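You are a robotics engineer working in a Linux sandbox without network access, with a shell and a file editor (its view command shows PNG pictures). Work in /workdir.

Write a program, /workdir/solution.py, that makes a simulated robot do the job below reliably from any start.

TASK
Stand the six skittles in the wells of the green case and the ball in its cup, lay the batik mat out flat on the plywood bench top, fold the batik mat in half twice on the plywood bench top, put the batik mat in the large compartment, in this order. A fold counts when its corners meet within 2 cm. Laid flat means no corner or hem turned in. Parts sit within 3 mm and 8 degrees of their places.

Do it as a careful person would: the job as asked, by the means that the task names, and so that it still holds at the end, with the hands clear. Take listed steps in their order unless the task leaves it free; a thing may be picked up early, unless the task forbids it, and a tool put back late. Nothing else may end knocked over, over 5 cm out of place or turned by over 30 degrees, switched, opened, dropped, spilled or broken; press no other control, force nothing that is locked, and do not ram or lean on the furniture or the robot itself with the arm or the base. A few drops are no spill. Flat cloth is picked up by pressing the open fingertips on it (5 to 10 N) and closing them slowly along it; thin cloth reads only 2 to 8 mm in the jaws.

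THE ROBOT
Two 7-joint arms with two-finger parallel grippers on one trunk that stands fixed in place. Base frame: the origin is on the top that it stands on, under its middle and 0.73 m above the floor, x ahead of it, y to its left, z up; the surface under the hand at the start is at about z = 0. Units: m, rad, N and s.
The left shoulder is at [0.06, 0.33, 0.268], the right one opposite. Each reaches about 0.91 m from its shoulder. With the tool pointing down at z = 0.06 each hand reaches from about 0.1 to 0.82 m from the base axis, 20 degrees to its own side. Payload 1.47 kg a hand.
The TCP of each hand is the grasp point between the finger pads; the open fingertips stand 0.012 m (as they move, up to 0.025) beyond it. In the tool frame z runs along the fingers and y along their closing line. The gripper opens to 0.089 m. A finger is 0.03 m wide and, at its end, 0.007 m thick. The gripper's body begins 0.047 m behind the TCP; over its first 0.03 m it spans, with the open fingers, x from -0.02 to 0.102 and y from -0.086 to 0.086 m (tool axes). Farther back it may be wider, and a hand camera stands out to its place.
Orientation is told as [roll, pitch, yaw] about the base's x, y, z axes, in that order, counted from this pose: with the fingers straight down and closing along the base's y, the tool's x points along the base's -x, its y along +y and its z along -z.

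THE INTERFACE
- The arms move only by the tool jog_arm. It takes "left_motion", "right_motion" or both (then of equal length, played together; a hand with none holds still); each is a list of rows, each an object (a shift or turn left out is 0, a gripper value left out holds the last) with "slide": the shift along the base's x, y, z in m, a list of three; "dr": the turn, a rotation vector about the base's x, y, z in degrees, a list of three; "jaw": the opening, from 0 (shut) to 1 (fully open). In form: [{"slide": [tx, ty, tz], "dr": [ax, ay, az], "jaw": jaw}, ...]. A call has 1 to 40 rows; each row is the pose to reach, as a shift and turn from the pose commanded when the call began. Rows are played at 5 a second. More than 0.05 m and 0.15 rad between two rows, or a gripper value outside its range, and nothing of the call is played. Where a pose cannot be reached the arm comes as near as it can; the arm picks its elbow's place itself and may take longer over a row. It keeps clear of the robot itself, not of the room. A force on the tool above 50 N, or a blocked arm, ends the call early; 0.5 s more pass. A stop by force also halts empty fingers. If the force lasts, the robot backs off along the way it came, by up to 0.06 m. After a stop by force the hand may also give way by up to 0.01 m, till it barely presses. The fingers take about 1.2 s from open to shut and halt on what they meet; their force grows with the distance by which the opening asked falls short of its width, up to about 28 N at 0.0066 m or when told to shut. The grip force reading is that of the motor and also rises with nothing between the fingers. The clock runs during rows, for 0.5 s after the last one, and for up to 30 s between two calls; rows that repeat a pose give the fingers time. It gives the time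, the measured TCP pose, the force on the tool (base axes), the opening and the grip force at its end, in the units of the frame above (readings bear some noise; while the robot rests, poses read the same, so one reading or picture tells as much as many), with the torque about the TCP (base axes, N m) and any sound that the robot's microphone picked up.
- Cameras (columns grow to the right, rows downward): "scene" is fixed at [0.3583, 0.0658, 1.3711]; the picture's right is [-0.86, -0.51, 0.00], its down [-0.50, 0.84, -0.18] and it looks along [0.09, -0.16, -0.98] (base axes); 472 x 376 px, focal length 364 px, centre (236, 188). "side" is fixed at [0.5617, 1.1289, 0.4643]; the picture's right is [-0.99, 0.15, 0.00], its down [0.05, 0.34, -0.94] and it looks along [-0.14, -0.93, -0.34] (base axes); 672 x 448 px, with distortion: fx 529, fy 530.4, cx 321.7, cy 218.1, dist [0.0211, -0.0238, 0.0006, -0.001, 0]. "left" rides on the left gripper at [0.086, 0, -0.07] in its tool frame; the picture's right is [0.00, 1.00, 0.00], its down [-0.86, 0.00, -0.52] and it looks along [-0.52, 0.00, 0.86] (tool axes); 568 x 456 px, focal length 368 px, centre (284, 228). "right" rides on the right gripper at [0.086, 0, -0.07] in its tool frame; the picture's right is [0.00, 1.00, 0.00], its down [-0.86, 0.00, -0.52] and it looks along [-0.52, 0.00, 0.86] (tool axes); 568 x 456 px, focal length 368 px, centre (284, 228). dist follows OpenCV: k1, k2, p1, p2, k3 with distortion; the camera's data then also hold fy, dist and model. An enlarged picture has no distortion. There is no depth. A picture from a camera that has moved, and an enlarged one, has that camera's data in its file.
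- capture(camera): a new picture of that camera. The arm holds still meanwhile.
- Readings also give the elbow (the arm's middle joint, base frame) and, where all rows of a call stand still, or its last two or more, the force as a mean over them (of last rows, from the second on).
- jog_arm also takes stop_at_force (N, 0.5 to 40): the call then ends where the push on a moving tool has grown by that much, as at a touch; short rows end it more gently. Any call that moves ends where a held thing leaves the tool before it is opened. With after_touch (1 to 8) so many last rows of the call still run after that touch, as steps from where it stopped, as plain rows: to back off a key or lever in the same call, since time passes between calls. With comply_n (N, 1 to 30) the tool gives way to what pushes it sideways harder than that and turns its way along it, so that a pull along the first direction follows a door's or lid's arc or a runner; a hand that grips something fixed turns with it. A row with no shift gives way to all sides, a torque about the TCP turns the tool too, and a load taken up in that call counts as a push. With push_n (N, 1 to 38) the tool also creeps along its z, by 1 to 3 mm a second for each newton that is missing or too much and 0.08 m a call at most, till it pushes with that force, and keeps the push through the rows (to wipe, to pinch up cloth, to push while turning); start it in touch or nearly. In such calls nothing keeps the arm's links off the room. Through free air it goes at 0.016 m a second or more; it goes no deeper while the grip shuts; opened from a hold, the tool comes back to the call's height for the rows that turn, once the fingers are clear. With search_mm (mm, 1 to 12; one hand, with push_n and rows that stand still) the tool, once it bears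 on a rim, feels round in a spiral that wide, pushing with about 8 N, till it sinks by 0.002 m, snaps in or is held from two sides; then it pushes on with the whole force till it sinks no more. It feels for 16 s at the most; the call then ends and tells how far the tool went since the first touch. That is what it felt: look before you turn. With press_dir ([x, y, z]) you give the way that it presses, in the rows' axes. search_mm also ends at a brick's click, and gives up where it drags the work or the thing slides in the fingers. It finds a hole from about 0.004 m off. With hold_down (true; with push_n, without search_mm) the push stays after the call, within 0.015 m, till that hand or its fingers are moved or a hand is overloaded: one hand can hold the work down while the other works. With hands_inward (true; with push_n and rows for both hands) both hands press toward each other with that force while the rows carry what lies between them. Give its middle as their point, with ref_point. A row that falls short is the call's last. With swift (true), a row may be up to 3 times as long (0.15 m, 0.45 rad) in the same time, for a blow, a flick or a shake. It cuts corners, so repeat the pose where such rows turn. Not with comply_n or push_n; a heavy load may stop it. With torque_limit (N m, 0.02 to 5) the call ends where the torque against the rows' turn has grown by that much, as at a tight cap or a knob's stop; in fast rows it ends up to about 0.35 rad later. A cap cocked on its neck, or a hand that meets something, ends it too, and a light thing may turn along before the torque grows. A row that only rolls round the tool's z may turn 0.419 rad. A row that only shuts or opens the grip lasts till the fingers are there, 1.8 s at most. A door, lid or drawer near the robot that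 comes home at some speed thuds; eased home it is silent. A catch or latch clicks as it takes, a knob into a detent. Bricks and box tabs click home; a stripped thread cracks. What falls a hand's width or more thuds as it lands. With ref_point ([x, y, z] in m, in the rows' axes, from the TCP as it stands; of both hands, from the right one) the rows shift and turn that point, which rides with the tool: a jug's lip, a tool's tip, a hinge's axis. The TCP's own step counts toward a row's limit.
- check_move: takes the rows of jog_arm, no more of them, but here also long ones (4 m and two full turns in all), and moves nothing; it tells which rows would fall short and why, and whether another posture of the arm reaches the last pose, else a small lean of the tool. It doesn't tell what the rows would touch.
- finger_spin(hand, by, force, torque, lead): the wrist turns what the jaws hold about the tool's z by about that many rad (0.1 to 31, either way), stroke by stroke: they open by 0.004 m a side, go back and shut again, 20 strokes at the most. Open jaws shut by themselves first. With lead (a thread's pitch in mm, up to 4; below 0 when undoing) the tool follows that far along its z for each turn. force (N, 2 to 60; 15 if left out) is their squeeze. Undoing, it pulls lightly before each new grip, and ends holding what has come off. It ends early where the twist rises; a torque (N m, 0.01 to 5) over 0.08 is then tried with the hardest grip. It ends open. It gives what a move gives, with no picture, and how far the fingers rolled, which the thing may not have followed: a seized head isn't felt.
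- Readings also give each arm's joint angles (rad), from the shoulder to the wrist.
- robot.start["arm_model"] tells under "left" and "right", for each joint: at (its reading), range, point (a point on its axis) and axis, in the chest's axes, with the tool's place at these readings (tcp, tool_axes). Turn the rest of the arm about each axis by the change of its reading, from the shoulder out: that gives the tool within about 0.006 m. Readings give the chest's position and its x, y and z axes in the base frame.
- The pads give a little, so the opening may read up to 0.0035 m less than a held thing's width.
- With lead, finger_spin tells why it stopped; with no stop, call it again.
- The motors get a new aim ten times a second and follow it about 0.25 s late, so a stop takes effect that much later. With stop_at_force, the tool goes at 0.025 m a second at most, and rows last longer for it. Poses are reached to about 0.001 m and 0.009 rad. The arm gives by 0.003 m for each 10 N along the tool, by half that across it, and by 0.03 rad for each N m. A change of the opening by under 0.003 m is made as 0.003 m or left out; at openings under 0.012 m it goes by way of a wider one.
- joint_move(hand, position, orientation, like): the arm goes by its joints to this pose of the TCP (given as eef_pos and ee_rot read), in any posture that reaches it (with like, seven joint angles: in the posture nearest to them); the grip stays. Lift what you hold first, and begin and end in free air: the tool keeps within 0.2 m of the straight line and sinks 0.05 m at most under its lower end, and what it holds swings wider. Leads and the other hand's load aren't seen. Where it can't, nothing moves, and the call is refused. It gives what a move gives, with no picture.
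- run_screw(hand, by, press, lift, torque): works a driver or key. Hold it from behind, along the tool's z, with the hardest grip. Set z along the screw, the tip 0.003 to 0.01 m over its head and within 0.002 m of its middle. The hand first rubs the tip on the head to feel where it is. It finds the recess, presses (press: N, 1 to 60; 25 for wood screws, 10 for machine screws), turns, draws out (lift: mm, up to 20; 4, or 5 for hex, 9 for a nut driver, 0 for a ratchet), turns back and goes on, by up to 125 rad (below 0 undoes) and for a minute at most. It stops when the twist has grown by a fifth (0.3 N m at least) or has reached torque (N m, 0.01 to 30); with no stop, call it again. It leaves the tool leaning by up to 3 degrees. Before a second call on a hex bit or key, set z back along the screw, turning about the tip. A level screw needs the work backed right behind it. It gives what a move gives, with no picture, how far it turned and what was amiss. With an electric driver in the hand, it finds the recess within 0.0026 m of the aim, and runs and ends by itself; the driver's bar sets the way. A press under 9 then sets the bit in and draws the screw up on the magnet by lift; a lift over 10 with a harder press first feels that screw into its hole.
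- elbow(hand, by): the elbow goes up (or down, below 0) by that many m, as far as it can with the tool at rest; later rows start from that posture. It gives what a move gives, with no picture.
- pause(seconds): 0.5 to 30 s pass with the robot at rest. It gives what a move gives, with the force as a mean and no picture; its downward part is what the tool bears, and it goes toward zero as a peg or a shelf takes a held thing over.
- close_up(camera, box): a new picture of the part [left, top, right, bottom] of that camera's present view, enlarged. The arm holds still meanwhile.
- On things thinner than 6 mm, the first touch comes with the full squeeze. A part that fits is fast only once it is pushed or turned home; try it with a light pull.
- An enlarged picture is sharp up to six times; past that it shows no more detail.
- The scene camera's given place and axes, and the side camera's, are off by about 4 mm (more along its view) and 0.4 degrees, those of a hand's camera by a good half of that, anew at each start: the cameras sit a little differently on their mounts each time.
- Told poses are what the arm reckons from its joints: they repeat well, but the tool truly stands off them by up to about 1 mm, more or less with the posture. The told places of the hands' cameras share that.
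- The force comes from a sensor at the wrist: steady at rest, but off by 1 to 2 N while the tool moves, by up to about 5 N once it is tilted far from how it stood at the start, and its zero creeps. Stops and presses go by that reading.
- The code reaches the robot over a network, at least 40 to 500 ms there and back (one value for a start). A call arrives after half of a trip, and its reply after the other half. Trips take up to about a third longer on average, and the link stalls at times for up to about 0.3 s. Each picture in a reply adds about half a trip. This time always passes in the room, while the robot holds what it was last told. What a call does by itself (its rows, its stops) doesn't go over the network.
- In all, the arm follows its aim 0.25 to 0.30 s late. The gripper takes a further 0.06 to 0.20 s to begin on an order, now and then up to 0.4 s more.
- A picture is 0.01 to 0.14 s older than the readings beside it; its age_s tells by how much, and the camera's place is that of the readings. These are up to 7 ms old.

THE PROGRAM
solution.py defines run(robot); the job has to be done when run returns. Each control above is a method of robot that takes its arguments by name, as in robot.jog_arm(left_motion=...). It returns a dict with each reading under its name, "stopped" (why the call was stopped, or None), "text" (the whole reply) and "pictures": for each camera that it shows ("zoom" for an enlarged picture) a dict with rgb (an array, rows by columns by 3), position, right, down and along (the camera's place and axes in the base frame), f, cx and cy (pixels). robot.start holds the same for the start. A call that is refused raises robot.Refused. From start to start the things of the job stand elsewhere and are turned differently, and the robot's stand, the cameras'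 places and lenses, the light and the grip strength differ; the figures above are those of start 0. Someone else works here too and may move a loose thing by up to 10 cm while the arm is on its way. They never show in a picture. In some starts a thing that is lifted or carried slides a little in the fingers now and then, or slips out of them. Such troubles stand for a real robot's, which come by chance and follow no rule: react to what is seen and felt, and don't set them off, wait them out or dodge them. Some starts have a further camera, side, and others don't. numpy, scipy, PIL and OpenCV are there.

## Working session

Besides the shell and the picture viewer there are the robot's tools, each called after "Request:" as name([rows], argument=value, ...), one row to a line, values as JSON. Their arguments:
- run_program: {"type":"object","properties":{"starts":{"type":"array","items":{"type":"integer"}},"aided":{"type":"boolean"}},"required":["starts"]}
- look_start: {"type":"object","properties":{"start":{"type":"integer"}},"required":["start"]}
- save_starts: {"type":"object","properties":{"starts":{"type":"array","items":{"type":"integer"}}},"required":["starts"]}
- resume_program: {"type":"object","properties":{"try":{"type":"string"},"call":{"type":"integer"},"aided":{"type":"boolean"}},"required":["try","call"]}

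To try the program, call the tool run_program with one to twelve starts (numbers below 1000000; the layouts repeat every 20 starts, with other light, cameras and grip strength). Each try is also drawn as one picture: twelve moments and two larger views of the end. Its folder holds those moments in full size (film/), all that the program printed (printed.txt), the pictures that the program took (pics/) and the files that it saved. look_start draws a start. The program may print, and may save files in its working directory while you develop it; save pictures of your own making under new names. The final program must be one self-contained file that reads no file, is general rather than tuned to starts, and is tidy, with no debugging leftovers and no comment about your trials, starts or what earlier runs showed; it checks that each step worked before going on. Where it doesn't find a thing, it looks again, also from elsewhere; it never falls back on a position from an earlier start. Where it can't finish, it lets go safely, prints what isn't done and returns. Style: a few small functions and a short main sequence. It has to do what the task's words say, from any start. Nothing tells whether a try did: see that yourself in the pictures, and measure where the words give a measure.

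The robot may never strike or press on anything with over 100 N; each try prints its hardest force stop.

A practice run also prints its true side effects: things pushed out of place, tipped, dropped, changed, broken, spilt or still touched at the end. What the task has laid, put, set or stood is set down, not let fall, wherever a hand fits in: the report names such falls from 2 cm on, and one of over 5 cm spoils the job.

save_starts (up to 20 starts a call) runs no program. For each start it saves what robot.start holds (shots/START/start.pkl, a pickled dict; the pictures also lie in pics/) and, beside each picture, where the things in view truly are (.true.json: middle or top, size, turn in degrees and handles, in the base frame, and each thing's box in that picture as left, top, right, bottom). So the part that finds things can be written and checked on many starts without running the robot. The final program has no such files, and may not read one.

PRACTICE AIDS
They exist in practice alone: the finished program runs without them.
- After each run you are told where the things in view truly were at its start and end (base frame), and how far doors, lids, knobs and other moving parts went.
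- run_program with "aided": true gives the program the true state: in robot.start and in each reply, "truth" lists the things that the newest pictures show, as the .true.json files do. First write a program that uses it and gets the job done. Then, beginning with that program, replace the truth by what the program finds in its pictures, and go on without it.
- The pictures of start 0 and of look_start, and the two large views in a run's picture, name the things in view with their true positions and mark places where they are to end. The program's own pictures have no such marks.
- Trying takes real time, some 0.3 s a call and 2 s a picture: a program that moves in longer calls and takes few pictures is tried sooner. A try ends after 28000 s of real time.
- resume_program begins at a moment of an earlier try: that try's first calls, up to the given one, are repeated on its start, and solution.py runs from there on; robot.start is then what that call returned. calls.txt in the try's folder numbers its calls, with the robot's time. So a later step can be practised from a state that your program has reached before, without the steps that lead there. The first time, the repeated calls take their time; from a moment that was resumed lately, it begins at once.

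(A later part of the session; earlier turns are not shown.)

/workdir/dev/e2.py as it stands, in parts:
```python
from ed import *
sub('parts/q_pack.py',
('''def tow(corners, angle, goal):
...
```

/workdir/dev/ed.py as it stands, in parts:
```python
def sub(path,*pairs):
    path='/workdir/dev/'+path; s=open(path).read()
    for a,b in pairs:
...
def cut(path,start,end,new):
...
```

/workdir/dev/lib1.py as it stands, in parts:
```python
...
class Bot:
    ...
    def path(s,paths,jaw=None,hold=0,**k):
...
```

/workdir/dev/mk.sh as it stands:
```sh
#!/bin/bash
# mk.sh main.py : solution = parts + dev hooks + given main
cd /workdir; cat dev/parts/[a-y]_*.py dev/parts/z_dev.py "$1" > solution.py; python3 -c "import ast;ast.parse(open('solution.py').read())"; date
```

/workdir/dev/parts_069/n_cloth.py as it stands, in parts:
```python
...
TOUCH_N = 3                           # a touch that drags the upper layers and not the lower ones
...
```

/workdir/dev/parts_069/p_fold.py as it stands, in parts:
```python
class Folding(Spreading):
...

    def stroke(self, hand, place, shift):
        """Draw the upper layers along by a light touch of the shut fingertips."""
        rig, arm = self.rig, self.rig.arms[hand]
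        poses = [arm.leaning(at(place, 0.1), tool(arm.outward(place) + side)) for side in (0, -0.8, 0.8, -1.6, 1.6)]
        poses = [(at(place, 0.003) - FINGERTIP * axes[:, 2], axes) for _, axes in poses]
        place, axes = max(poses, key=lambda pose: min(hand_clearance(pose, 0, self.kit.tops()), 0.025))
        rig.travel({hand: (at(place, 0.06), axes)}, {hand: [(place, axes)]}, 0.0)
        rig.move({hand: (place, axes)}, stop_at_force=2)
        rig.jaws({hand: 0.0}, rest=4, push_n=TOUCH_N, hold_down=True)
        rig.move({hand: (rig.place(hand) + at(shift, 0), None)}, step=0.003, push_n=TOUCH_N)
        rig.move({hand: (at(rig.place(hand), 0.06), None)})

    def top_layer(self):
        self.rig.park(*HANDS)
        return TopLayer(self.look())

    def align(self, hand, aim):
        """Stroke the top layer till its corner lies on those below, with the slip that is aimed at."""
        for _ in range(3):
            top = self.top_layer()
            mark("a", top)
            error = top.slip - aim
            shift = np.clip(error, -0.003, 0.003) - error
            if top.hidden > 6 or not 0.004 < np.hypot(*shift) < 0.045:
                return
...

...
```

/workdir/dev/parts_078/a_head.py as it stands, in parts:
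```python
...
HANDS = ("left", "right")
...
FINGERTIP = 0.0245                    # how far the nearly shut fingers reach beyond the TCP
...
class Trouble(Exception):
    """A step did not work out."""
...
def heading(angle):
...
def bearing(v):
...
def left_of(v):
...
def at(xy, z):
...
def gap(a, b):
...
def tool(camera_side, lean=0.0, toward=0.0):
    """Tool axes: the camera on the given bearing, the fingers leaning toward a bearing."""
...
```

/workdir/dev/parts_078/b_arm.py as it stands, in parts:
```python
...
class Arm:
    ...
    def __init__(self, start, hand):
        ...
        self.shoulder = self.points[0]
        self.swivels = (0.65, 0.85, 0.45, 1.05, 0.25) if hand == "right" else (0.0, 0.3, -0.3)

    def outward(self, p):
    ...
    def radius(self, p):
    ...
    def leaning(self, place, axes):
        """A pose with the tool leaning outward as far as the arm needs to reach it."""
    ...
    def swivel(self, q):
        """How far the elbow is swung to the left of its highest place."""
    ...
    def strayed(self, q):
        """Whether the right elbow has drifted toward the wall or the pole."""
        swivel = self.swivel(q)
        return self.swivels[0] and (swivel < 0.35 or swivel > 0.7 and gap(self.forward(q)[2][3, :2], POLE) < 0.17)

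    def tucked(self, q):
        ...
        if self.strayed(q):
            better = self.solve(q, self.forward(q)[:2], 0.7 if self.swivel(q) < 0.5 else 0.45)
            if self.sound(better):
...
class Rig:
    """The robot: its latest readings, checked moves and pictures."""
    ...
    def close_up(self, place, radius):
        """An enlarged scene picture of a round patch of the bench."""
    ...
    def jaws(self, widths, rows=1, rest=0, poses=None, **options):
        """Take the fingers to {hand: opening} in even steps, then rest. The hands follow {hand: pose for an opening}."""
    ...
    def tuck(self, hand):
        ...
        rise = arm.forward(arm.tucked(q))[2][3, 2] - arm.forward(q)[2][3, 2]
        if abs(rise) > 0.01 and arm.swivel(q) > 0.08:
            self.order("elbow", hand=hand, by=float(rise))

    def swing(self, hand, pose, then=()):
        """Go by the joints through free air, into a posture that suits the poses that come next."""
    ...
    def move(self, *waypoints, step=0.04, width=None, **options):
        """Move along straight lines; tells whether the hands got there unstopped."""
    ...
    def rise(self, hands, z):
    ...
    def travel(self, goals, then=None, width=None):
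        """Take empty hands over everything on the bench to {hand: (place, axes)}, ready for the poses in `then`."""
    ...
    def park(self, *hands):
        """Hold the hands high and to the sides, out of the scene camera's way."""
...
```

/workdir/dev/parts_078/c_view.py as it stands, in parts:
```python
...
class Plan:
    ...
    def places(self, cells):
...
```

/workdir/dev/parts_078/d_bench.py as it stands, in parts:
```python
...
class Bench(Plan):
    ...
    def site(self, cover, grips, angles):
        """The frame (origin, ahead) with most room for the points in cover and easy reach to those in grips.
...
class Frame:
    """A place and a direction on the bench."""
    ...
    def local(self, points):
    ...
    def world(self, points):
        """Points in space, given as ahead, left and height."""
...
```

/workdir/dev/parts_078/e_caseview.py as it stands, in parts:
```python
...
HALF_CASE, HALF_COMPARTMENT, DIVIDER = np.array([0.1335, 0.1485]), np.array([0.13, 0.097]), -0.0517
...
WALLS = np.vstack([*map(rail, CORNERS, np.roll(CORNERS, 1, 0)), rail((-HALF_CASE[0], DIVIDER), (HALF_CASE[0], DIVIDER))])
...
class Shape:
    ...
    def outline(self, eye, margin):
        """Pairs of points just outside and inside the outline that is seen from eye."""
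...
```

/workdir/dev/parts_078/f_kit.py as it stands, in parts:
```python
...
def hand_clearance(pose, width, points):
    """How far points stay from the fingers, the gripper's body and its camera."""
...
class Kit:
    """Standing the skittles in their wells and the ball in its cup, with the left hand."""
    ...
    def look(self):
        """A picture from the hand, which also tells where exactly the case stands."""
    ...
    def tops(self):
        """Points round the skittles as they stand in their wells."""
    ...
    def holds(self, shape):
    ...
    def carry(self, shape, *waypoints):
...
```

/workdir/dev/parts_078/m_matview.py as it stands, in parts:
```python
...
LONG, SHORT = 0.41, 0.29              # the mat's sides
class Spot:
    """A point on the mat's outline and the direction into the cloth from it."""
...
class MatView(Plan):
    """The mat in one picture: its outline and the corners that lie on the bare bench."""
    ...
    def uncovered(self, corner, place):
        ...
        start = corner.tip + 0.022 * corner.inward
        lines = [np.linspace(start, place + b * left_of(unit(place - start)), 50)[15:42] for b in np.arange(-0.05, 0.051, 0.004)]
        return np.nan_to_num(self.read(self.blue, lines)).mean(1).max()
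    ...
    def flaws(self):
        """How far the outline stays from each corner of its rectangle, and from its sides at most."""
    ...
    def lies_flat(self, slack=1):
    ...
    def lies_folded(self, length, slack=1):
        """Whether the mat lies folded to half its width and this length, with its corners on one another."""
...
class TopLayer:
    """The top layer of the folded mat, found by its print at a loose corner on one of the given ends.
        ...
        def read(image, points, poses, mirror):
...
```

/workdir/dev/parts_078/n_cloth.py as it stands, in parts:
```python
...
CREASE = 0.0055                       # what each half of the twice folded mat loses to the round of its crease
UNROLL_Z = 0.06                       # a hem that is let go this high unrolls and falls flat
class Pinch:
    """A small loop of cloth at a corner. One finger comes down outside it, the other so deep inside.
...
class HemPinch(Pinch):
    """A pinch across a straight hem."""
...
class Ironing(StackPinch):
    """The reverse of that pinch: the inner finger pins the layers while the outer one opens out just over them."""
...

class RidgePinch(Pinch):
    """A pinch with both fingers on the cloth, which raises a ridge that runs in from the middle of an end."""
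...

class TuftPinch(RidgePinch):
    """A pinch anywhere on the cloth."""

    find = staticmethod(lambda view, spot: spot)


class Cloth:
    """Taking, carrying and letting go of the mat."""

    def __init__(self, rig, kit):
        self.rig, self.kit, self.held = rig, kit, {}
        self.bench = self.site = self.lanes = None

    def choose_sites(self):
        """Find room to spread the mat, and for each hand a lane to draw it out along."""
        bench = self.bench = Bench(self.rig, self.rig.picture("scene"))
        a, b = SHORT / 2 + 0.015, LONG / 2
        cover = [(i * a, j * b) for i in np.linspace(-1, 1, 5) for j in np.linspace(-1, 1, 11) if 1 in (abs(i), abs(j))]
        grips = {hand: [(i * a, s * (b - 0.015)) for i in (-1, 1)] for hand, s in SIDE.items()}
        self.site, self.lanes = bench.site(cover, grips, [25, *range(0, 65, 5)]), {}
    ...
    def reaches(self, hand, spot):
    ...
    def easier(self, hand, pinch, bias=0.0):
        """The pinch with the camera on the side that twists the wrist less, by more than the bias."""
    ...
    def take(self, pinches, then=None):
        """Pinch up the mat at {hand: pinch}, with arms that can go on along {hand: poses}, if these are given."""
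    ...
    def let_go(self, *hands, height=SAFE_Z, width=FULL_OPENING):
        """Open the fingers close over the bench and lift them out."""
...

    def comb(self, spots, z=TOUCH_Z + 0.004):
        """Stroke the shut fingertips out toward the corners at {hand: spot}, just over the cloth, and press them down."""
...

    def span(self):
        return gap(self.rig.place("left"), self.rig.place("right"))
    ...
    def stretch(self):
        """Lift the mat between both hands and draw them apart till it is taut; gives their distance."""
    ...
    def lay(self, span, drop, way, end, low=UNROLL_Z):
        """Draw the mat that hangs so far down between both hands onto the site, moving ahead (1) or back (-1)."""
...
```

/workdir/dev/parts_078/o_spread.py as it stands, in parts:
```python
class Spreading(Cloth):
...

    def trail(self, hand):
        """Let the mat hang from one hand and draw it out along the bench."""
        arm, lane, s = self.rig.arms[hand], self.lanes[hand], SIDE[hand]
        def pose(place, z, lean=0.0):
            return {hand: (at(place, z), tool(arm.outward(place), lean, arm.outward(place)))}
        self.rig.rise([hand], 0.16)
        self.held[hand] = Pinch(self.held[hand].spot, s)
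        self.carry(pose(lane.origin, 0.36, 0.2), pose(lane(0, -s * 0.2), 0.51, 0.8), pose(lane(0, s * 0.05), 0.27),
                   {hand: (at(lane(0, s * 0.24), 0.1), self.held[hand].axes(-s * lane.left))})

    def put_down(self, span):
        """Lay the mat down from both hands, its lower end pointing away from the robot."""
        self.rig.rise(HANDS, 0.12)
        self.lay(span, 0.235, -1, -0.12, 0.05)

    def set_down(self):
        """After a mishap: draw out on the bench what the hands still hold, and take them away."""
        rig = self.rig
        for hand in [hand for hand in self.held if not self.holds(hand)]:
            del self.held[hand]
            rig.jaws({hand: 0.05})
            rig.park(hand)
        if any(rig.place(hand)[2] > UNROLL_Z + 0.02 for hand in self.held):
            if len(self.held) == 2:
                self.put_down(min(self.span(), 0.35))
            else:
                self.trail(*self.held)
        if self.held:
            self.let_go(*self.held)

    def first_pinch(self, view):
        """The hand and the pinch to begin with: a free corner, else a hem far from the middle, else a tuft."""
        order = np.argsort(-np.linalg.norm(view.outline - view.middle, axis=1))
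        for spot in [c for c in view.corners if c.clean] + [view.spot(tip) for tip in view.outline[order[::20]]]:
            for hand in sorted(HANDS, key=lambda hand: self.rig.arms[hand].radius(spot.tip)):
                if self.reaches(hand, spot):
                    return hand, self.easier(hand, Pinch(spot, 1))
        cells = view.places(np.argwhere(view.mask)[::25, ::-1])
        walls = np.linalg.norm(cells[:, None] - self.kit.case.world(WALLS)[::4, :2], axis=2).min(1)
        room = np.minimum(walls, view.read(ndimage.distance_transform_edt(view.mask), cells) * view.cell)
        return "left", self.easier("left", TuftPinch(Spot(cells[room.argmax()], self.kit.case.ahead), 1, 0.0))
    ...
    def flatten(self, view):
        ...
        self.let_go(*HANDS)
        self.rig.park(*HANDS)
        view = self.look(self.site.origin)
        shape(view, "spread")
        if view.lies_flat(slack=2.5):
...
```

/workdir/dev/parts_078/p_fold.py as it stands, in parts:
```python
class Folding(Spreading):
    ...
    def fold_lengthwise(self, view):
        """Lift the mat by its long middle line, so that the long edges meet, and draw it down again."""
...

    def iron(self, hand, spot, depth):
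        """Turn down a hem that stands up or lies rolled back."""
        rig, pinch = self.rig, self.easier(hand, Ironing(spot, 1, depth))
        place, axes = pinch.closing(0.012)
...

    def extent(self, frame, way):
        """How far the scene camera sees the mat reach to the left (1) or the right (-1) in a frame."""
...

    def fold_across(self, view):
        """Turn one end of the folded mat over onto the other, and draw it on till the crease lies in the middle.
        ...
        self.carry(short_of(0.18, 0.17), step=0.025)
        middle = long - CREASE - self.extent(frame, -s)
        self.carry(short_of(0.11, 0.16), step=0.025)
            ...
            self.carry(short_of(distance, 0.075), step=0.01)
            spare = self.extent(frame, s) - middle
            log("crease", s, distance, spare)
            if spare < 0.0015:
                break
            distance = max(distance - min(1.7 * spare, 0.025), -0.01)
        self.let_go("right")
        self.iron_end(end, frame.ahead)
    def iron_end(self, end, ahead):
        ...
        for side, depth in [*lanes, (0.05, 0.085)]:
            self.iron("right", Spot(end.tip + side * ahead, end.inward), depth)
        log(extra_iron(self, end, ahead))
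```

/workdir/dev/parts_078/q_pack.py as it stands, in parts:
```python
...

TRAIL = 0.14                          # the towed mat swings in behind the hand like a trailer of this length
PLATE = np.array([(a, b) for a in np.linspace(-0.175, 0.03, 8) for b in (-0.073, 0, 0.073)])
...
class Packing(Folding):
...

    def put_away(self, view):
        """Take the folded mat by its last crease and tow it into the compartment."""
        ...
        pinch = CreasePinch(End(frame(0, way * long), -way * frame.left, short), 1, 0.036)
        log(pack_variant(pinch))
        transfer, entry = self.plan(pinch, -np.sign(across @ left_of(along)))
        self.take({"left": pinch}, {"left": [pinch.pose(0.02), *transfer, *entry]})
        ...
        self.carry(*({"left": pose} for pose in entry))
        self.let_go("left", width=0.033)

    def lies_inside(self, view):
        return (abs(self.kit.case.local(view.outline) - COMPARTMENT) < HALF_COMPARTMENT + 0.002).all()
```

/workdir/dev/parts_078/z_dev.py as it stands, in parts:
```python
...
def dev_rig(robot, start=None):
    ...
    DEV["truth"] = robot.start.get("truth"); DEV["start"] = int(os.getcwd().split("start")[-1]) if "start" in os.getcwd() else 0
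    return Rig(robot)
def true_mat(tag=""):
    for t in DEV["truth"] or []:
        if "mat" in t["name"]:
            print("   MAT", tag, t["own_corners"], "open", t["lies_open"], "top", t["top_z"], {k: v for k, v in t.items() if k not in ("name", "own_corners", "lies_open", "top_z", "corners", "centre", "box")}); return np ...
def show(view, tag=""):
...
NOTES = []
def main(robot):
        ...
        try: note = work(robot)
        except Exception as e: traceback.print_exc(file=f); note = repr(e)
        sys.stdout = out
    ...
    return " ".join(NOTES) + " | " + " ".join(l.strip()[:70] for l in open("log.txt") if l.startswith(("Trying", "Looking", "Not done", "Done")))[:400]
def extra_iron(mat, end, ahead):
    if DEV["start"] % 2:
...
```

```bash
cd /workdir; cat > /tmp/e1.py <<'EOF'
import sys; sys.path.insert(0,'/workdir/dev')
from ed import *
sub('parts/b_arm.py',
("(swivel < 0.35 or swivel > 0.7 and","(swivel < 0.48 or swivel > 0.7 and"),
("0.7 if self.swivel(q) < 0.5 else 0.45)","0.7 if self.swivel(q) < 0.6 else 0.53)"),
("(0.65, 0.85, 0.45, 1.05, 0.25)","(0.65, 0.85, 0.5, 1.05, 0.25)"),
('''        if abs(rise) > 0.01 and arm.swivel(q) > 0.08:
            self.order("elbow", hand=hand, by=float(rise))
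''','''        if arm.strayed(q) and arm.swivel(q) < 0.08:
            self.swing(hand, self.pose(hand))
        elif abs(rise) > 0.01:
            self.order("elbow", hand=hand, by=float(rise))
'''))
cut('parts/n_cloth.py','class TuftPinch','class Cloth','''class TuftPinch(RidgePinch):
    """A pinch with both fingers on the cloth, so far inside a corner that it leaves no kink in it."""

    find = staticmethod(MatView.match)

    def __init__(self, spot, camera, depth=0.055):
        super().__init__(spot, camera, depth)

    def axes(self, inward):
        return tool(bearing(self.camera * inward)) if DEV.get("T2") else Pinch.axes(self, inward)


class BlindPinch(TuftPinch):
    """That pinch anywhere on the cloth."""

    find = staticmethod(lambda view, spot: spot)


''')
cut('parts/n_cloth.py','    def comb(','    def span(','')
sub('parts/m_matview.py',("np.arange(-0.05, 0.051, 0.004)]","np.arange(-0.07, 0.071, 0.004)]"))
cut('parts/o_spread.py','    def trail(',None,'''    def trail(self, hand):
        """Let the mat hang from one hand and draw it out along the bench."""
        arm, lane, s = self.rig.arms[hand], self.lanes[hand], SIDE[hand]
        def pose(place, z, lean=0.0):
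            return {hand: (at(place, z), tool(arm.outward(place), lean, arm.outward(place)))}
        self.rig.rise([hand], 0.16)
        self.held[hand] = TuftPinch(self.held[hand].spot, s)
        self.carry(pose(lane.origin, 0.36, 0.2), pose(lane(0, -s * 0.17), 0.49, 0.7), pose(lane(0, s * 0.05), 0.26),
                   {hand: (at(lane(0, s * 0.22), 0.1), self.held[hand].axes(-s * lane.left))})

    def put_down(self, span):
        """Lay the mat down from both hands, its lower end pointing away from the robot."""
        self.rig.rise(HANDS, 0.12)
        self.lay(span, 0.245, -1, -0.11, 0.05)

    def set_down(self):
        """After a mishap: draw out on the bench what the hands still hold, and take them away."""
        rig = self.rig
        for hand in [hand for hand in self.held if not self.holds(hand)]:
            del self.held[hand]
            rig.jaws({hand: 0.05})
            rig.park(hand)
        if any(rig.place(hand)[2] > UNROLL_Z + 0.02 for hand in self.held):
            if len(self.held) == 2:
                self.put_down(min(self.span(), 0.35))
            else:
                self.trail(*self.held)
        if self.held:
            self.let_go(*self.held)

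    def first_pinch(self, view):
        """The hand and the pinch to begin with: near a free corner, else far from the middle, else clear of the case's walls."""
        order = np.argsort(-np.linalg.norm(view.outline - view.middle, axis=1))
        for spot in [c for c in view.corners if c.clean] + [view.spot(tip) for tip in view.outline[order[::20]]]:
            for hand in sorted(HANDS, key=lambda hand: self.rig.arms[hand].radius(spot.tip)):
                if self.reaches(hand, spot):
                    return hand, self.easier(hand, TuftPinch(spot, 1))
        cells = view.places(np.argwhere(view.mask)[::25, ::-1])
        walls = np.linalg.norm(cells[:, None] - self.kit.case.world(WALLS)[::4, :2], axis=2).min(1)
        room = np.minimum(walls, view.read(ndimage.distance_transform_edt(view.mask), cells) * view.cell)
        return "left", self.easier("left", BlindPinch(Spot(cells[room.argmax()], self.kit.case.ahead), 1, 0.0))

    def tail(self, holder):
        """The spot of a trailed mat that is to be taken next, and how far it lies from the holding hand."""
        view, hand = self.look(self.lanes[holder].origin), self.rig.place(holder)[:2]
        reach = np.linalg.norm(view.outline - hand, axis=1)
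        corners = [c for c in view.corners if c.score > 0.8 and gap(c.tip, hand) > reach.max() - (0.1 if c.clean else 0.03)]
        spot = max(corners, key=lambda c: gap(c.tip, hand) + 0.1 * c.clean, default=view.spot(view.outline[reach.argmax()]))
        log("tail", spot.tip, spot.score, spot.alone, gap(spot.tip, hand))
        return spot, gap(spot.tip, hand)

    def spread(self):
        """Stretch the mat between the hands, lay it down and look at it."""
        self.put_down(self.stretch() - 0.015)
        return self.look(self.site(-0.02, 0))

    def peak(self, view):
        """The hand and the corner to change to, so that a long edge comes between the hands; or None."""
        peaks = [*view.corners, view.spot(view.outline[self.site.local(view.outline)[:, 0].argmax()])]
        choices = []
        for corner, hand in itertools.product(peaks, HANDS):
            kept = self.rig.place(OTHER[hand])[:2]
            if self.reaches(hand, corner) and self.site.local(corner.tip)[0] > -0.02 and 0.3 < gap(corner.tip, kept) < 0.41:
                uncovered = view.uncovered(corner, kept)
                log("peak", hand, corner.tip, round(corner.score, 2), round(gap(corner.tip, kept), 3), round(uncovered, 2))
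                if uncovered > 0.6:
                    choices.append((gap(corner.tip, kept) + 0.2 * corner.score + 0.4 * uncovered, hand, corner))
        return max(choices, key=lambda choice: choice[0])[1:] if choices else None

    def free_edge(self, view):
        """The way to draw a long edge that lies in reach between two free corners, and where to pinch it; or None."""
        edges = []
        for left, right in itertools.permutations([c for c in view.corners if c.clean], 2):
            edge = Frame((left.tip + right.tip) / 2, left_of(right.tip - left.tip))
            way, length = -int(np.sign(edge.local(view.middle)[0])), gap(left.tip, right.tip)
            spots = {hand: Spot(edge(0, s * (length / 2 - 0.045)), -way * edge.ahead) for hand, s in SIDE.items()}
            bulge = max(np.linalg.norm(view.outline - place, axis=1).min() for place in np.linspace(left.tip, right.tip, 9))
            if (abs(length - LONG + 0.01) < 0.035 and bulge < 0.035 and edge.ahead @ self.site.ahead > 0.6
                    and all(self.reaches(*item) for item in spots.items())):
                log("edge", round(length, 3), round(bulge, 3), way)
                edges.append((length, way, spots))
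        return max(edges, key=lambda edge: edge[0])[1:] if edges else None

    def open_out(self, view):
        """Go from corner to corner till the mat lies with a long edge free, and give that edge."""
        holder, pinch = self.first_pinch(view)
        self.take({holder: pinch})
        if (abs(self.kit.case.local(view.outline)) < HALF_CASE).all(1).any():
            self.rig.rise([holder], 0.42)
        for _ in range(8):
            self.trail(holder)
            tail, length = self.tail(holder)
            holder = OTHER[holder]
            self.take({holder: TuftPinch(tail, SIDE[holder])})
            if length > 0.33:
                view = self.spread()
                tick("d")
                if not self.free_edge(view) and (peak := self.peak(view)):
                    holder, corner = peak
                    self.let_go(holder)
                    self.take({holder: TuftPinch(corner, SIDE[holder])})
                    view = self.spread()
                    tick("p")
                if edge := self.free_edge(view):
                    self.let_go(*HANDS)
                    return edge
            tick("t")
            self.let_go(OTHER[holder])
            self.rig.park(OTHER[holder])
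        raise Trouble("no edge of the mat came free")

    def flatten(self, view):
        """Take the mat by a long edge and draw it onto the site."""
        self.choose_sites()
        way, spots = self.free_edge(view) or self.open_out(view)
        self.take({hand: HemPinch(spot, way, 0.03, (-way, 0)) for hand, spot in spots.items()})
        self.lay(self.stretch() - 0.01, 0.275, way, way * 0.125)
        self.let_go(*HANDS)
''')
cut('parts/p_fold.py','    def extent(','    def fold_across','''    def extent(self, frame, way, about):
        """How far to the left (1) or the right (-1) in a frame the mat ends on the bare bench, if that shows about there."""
        view = MatView(self.rig.close_up(frame.origin, 0.25), frame.origin)
        if view.outline is not None:
            across, along = (frame.local(view.outline) * way).T
            bare = abs(view.read(view.u, view.outline + 0.012 * way * frame.left)) < 0.2
            along = along[bare & (abs(across) < 0.055) & (abs(along - about) < 0.035)]
            if len(along) > 30:
                return np.median(along)

''')
sub('parts/p_fold.py',
("middle = long - CREASE - self.extent(frame, -s)","middle = long - CREASE - (self.extent(frame, -s, long) or long)"),
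('''            spare = self.extent(frame, s) - middle
            log("crease", s, distance, spare)
            if spare < 0.0015:
                break
            distance = max(distance - min(1.7 * spare, 0.025), -0.01)
''','''            crease = self.extent(frame, s, middle + 0.015)
            spare = (distance - 0.015) / 1.7 if crease is None else crease - middle
            log("crease", s, distance, crease, spare)
            if spare < 0.0015 and distance < 0.03 or distance < 0.001:
                break
            distance = np.clip(distance - min(1.7 * spare, 0.025), 0, 0.03)
'''),
('''        self.rig.park(*HANDS)
        top = TopLayer(self.look())
''','''        top = self.top_layer()
'''),
('''        log(extra_iron(self, end, ahead))
''','''        self.iron("right", Sweep(Spot(end.tip + 0.055 * ahead, end.inward), 1, 0.09))
'''),
('self.iron("right", Spot(end.tip + side * ahead, end.inward), depth)','self.iron("right", Ironing(Spot(end.tip + side * ahead, end.inward), 1, depth))'),
("def iron(self, hand, spot, depth):","def iron(self, hand, pinch):"),
("rig, pinch = self.rig, self.easier(hand, Ironing(spot, 1, depth))","rig, pinch = self.rig, self.easier(hand, pinch)"),
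("    def extent(",'''    def top_layer(self):
        self.rig.park(*HANDS)
        return TopLayer(self.look())

    def extent('''))
sub('parts/n_cloth.py',("class RidgePinch",'''class Sweep(Ironing):
    """The same with the outer finger bearing on the layers too."""

    height = 0.0


class RidgePinch'''))
sub('parts/q_pack.py',("        log(pack_variant(pinch))\n",""),
('''        self.let_go("left", width=0.033)
''','''        self.let_go("left", width=0.033)
        self.align("left", (0.003, 0))
'''),
("    def put_away(",'''    def stroke(self, hand, place, shift):
        """Draw the upper layers along by a light touch of the shut fingertips."""
        rig, arm = self.rig, self.rig.arms[hand]
        poses = [arm.leaning(at(place, 0.1), tool(arm.outward(place) + side)) for side in (0, -0.8, 0.8, -1.6, 1.6)]
        poses = [(at(place, 0.003) - FINGERTIP * axes[:, 2], axes) for _, axes in poses]
        place, axes = max(poses, key=lambda pose: min(hand_clearance(pose, 0, self.kit.tops()), 0.025))
        rig.travel({hand: (at(place, 0.06), axes)}, {hand: [(place, axes)]}, 0.0)
        rig.move({hand: (place, axes)}, stop_at_force=2)
        rig.jaws({hand: 0.0}, rest=4, push_n=TOUCH_N, hold_down=True)
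        rig.move({hand: (rig.place(hand) + at(shift, 0), None)}, step=0.003, push_n=TOUCH_N)
        rig.move({hand: (at(rig.place(hand), 0.06), None)})

    def align(self, hand, aim):
        """Stroke the top layer till its corner lies on those below, with the slip that is aimed at."""
        for _ in range(3):
            top = self.top_layer()
            mark("a", top)
            error = top.slip - aim
            shift = np.clip(error, -0.003, 0.003) - error
            if top.hidden > 6 or not 0.004 < np.hypot(*shift) < 0.045:
                return
            self.stroke(hand, top.corner + (0.055, 0.04) @ top.axes, shift @ top.axes)

    def put_away('''),
("TRAIL = 0.14 ","TOUCH_N = 3                           # this light a touch draws the top layer along and leaves the rest\nTRAIL = 0.14 "))
cut('parts/z_dev.py','def extra_iron',None,'''def tick(tag):
    NOTES.append(tag)
    if DEV["rig"] and DEV["rig"].now["clock"] > DEV.get("limit", 1e9): raise KeyError("dev time limit")
''')
sub('parts/z_dev.py',("    return Rig(robot)\n","    return Rig(robot)\n_init = Rig.__init__\ndef _dev_init(self, robot): _init(self, robot); DEV['rig'] = self\nRig.__init__ = _dev_init\n"),
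("note = repr(e)","note = ' '.join(NOTES) + ' ' + repr(e)"))
EOF
python3 /tmp/e1.py
cat > dev/main_s.py <<'EOF'
DEV.update(limit=330)
def work(robot):
    rig = dev_rig(robot); kit = Kit(rig); rig.park(*HANDS)
    t = [t for t in DEV["truth"] if "case" in t["name"]][0]
    kit.case = Frame(t["centre"][:2], heading(np.radians(t["yaw"])))
    DEV["T2"] = DEV["start"] % 2
    mat = Packing(rig, kit); mat.choose_sites(); view = mat.look()
    for k in range(6):
        try: mat.flatten(view)
        except Trouble as e:
            print("Looking again", e); NOTES.append(f"<{e}>"[:40]); mat.set_down()
        rig.park(*HANDS); view = mat.look(); shape(view, "spread")
        ok = view.lies_flat(1); NOTES.append("S" + ("" if ok else "!") + f"{view.flaws()[0].max()*1000:.0f}@{rig.now['clock']:.0f}")
        if ok: break
        tick("")
    mat.fold_lengthwise(view); rig.park(*HANDS); view = mat.look(); note(mat, view, 1, view.lies_folded(LONG))
    return " ".join(NOTES)
EOF
dev/mk.sh dev/main_s.py; grep -h "^   crease" runs/078_*/log.txt | awk '{printf "%s/%.0f/%.0f ", $2, $3*1000, $4*1000}'; sed -n 1,40p dev/parts/f_kit.py
```

```text
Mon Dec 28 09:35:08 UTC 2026
-1/55/-14 -1/55/17 -1/30/4 -1/23/3 -1/17/2 -1/13/1 -1/55/8 -1/41/8 -1/28/2 -1/25/2 -1/22/1 1/55/4 1/48/4 1/41/4 1/35/4 1/28/4 1/22/2 -1/55/0 -1/55/22 -1/30/16 -1/5/3 -1/0/0 -1/55/0 -1/55/10 -1/39/7 -1/26/2 -1/23/1 1/55/18 1/30/4 1/23/3 1/18/2 1/15/1 -1/55/19 -1/30/5 -1/21/4 -1/15/-0 -1/55/11 -1/36/8 -1/21/1 1/55/71 1/30/56 1/5/36 1/-10/27 1/-10/27 1/-10/27 1/55/5 1/46/5 1/38/5 1/29/4 1/22/4 1/16/-1 

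# ---------------------------------------------------------------- the skittles and the ball

HAND_CAMERA, CAMERA_VIEW = np.array([0.086, 0, -0.07]), np.array([-0.517, 0, 0.856])


def hand_clearance(pose, width, points):
    """How far points stay from the fingers, the gripper's body and its camera."""
    local = (points - pose[0]) @ pose[1]
    local[:, 1] = abs(local[:, 1])
    boxes = np.array([[(-0.015, width / 2, -1), (0.015, width / 2 + 0.007, FINGERTIP)],
                      [(-0.013, width / 2, -1), (0.013, width / 2 + 0.017, FINGERTIP - 0.012)],
                      [(-0.013, 0, -1), (0.013, 0.062, -0.022)],
                      [(-0.022, 0, -1), (0.022, 0.06, -0.046)],
                      [(-0.04, 0, -1), (0.04, 0.06, -0.075)],
                      [(0.065, 0, -1), (0.102, 0.03, -0.046)]])
    boxes[2:, 0, 1] = -1
    return np.maximum(boxes[:, None, 0] - local, local - boxes[:, None, 1]).max(2).min()


def distance_to_path(point, a, b):
    return gap(point, a + np.clip((point - a) @ (b - a) / max((b - a) @ (b - a), 1e-9), 0, 1) * (b - a))


class Kit:
    """Standing the skittles in their wells and the ball in its cup, with the left hand."""

    def __init__(self, rig):
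        self.rig, self.arm = rig, rig.arms["left"]
        self.case, self.skittles, self.ball = None, [], None
        self.calibrated, self.load, self.in_hand = False, None, None

    def survey(self):
        """Find the case, and the parts in its frame, with the scene camera."""
        rig = self.rig
        rig.park(*HANDS)
        for _ in range(3):
            rough = CaseView(rig.picture("scene")).rough_case()
            view = rough and CaseView(rig.close_up(rough.origin, 0.22))
```

```bash
cd /workdir; sed -i 's/0.025), 0, 0.03)/0.025), 0, 0.028)/' dev/parts/p_fold.py; dev/mk.sh dev/main_s.py
```

```text
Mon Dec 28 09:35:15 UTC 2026
```

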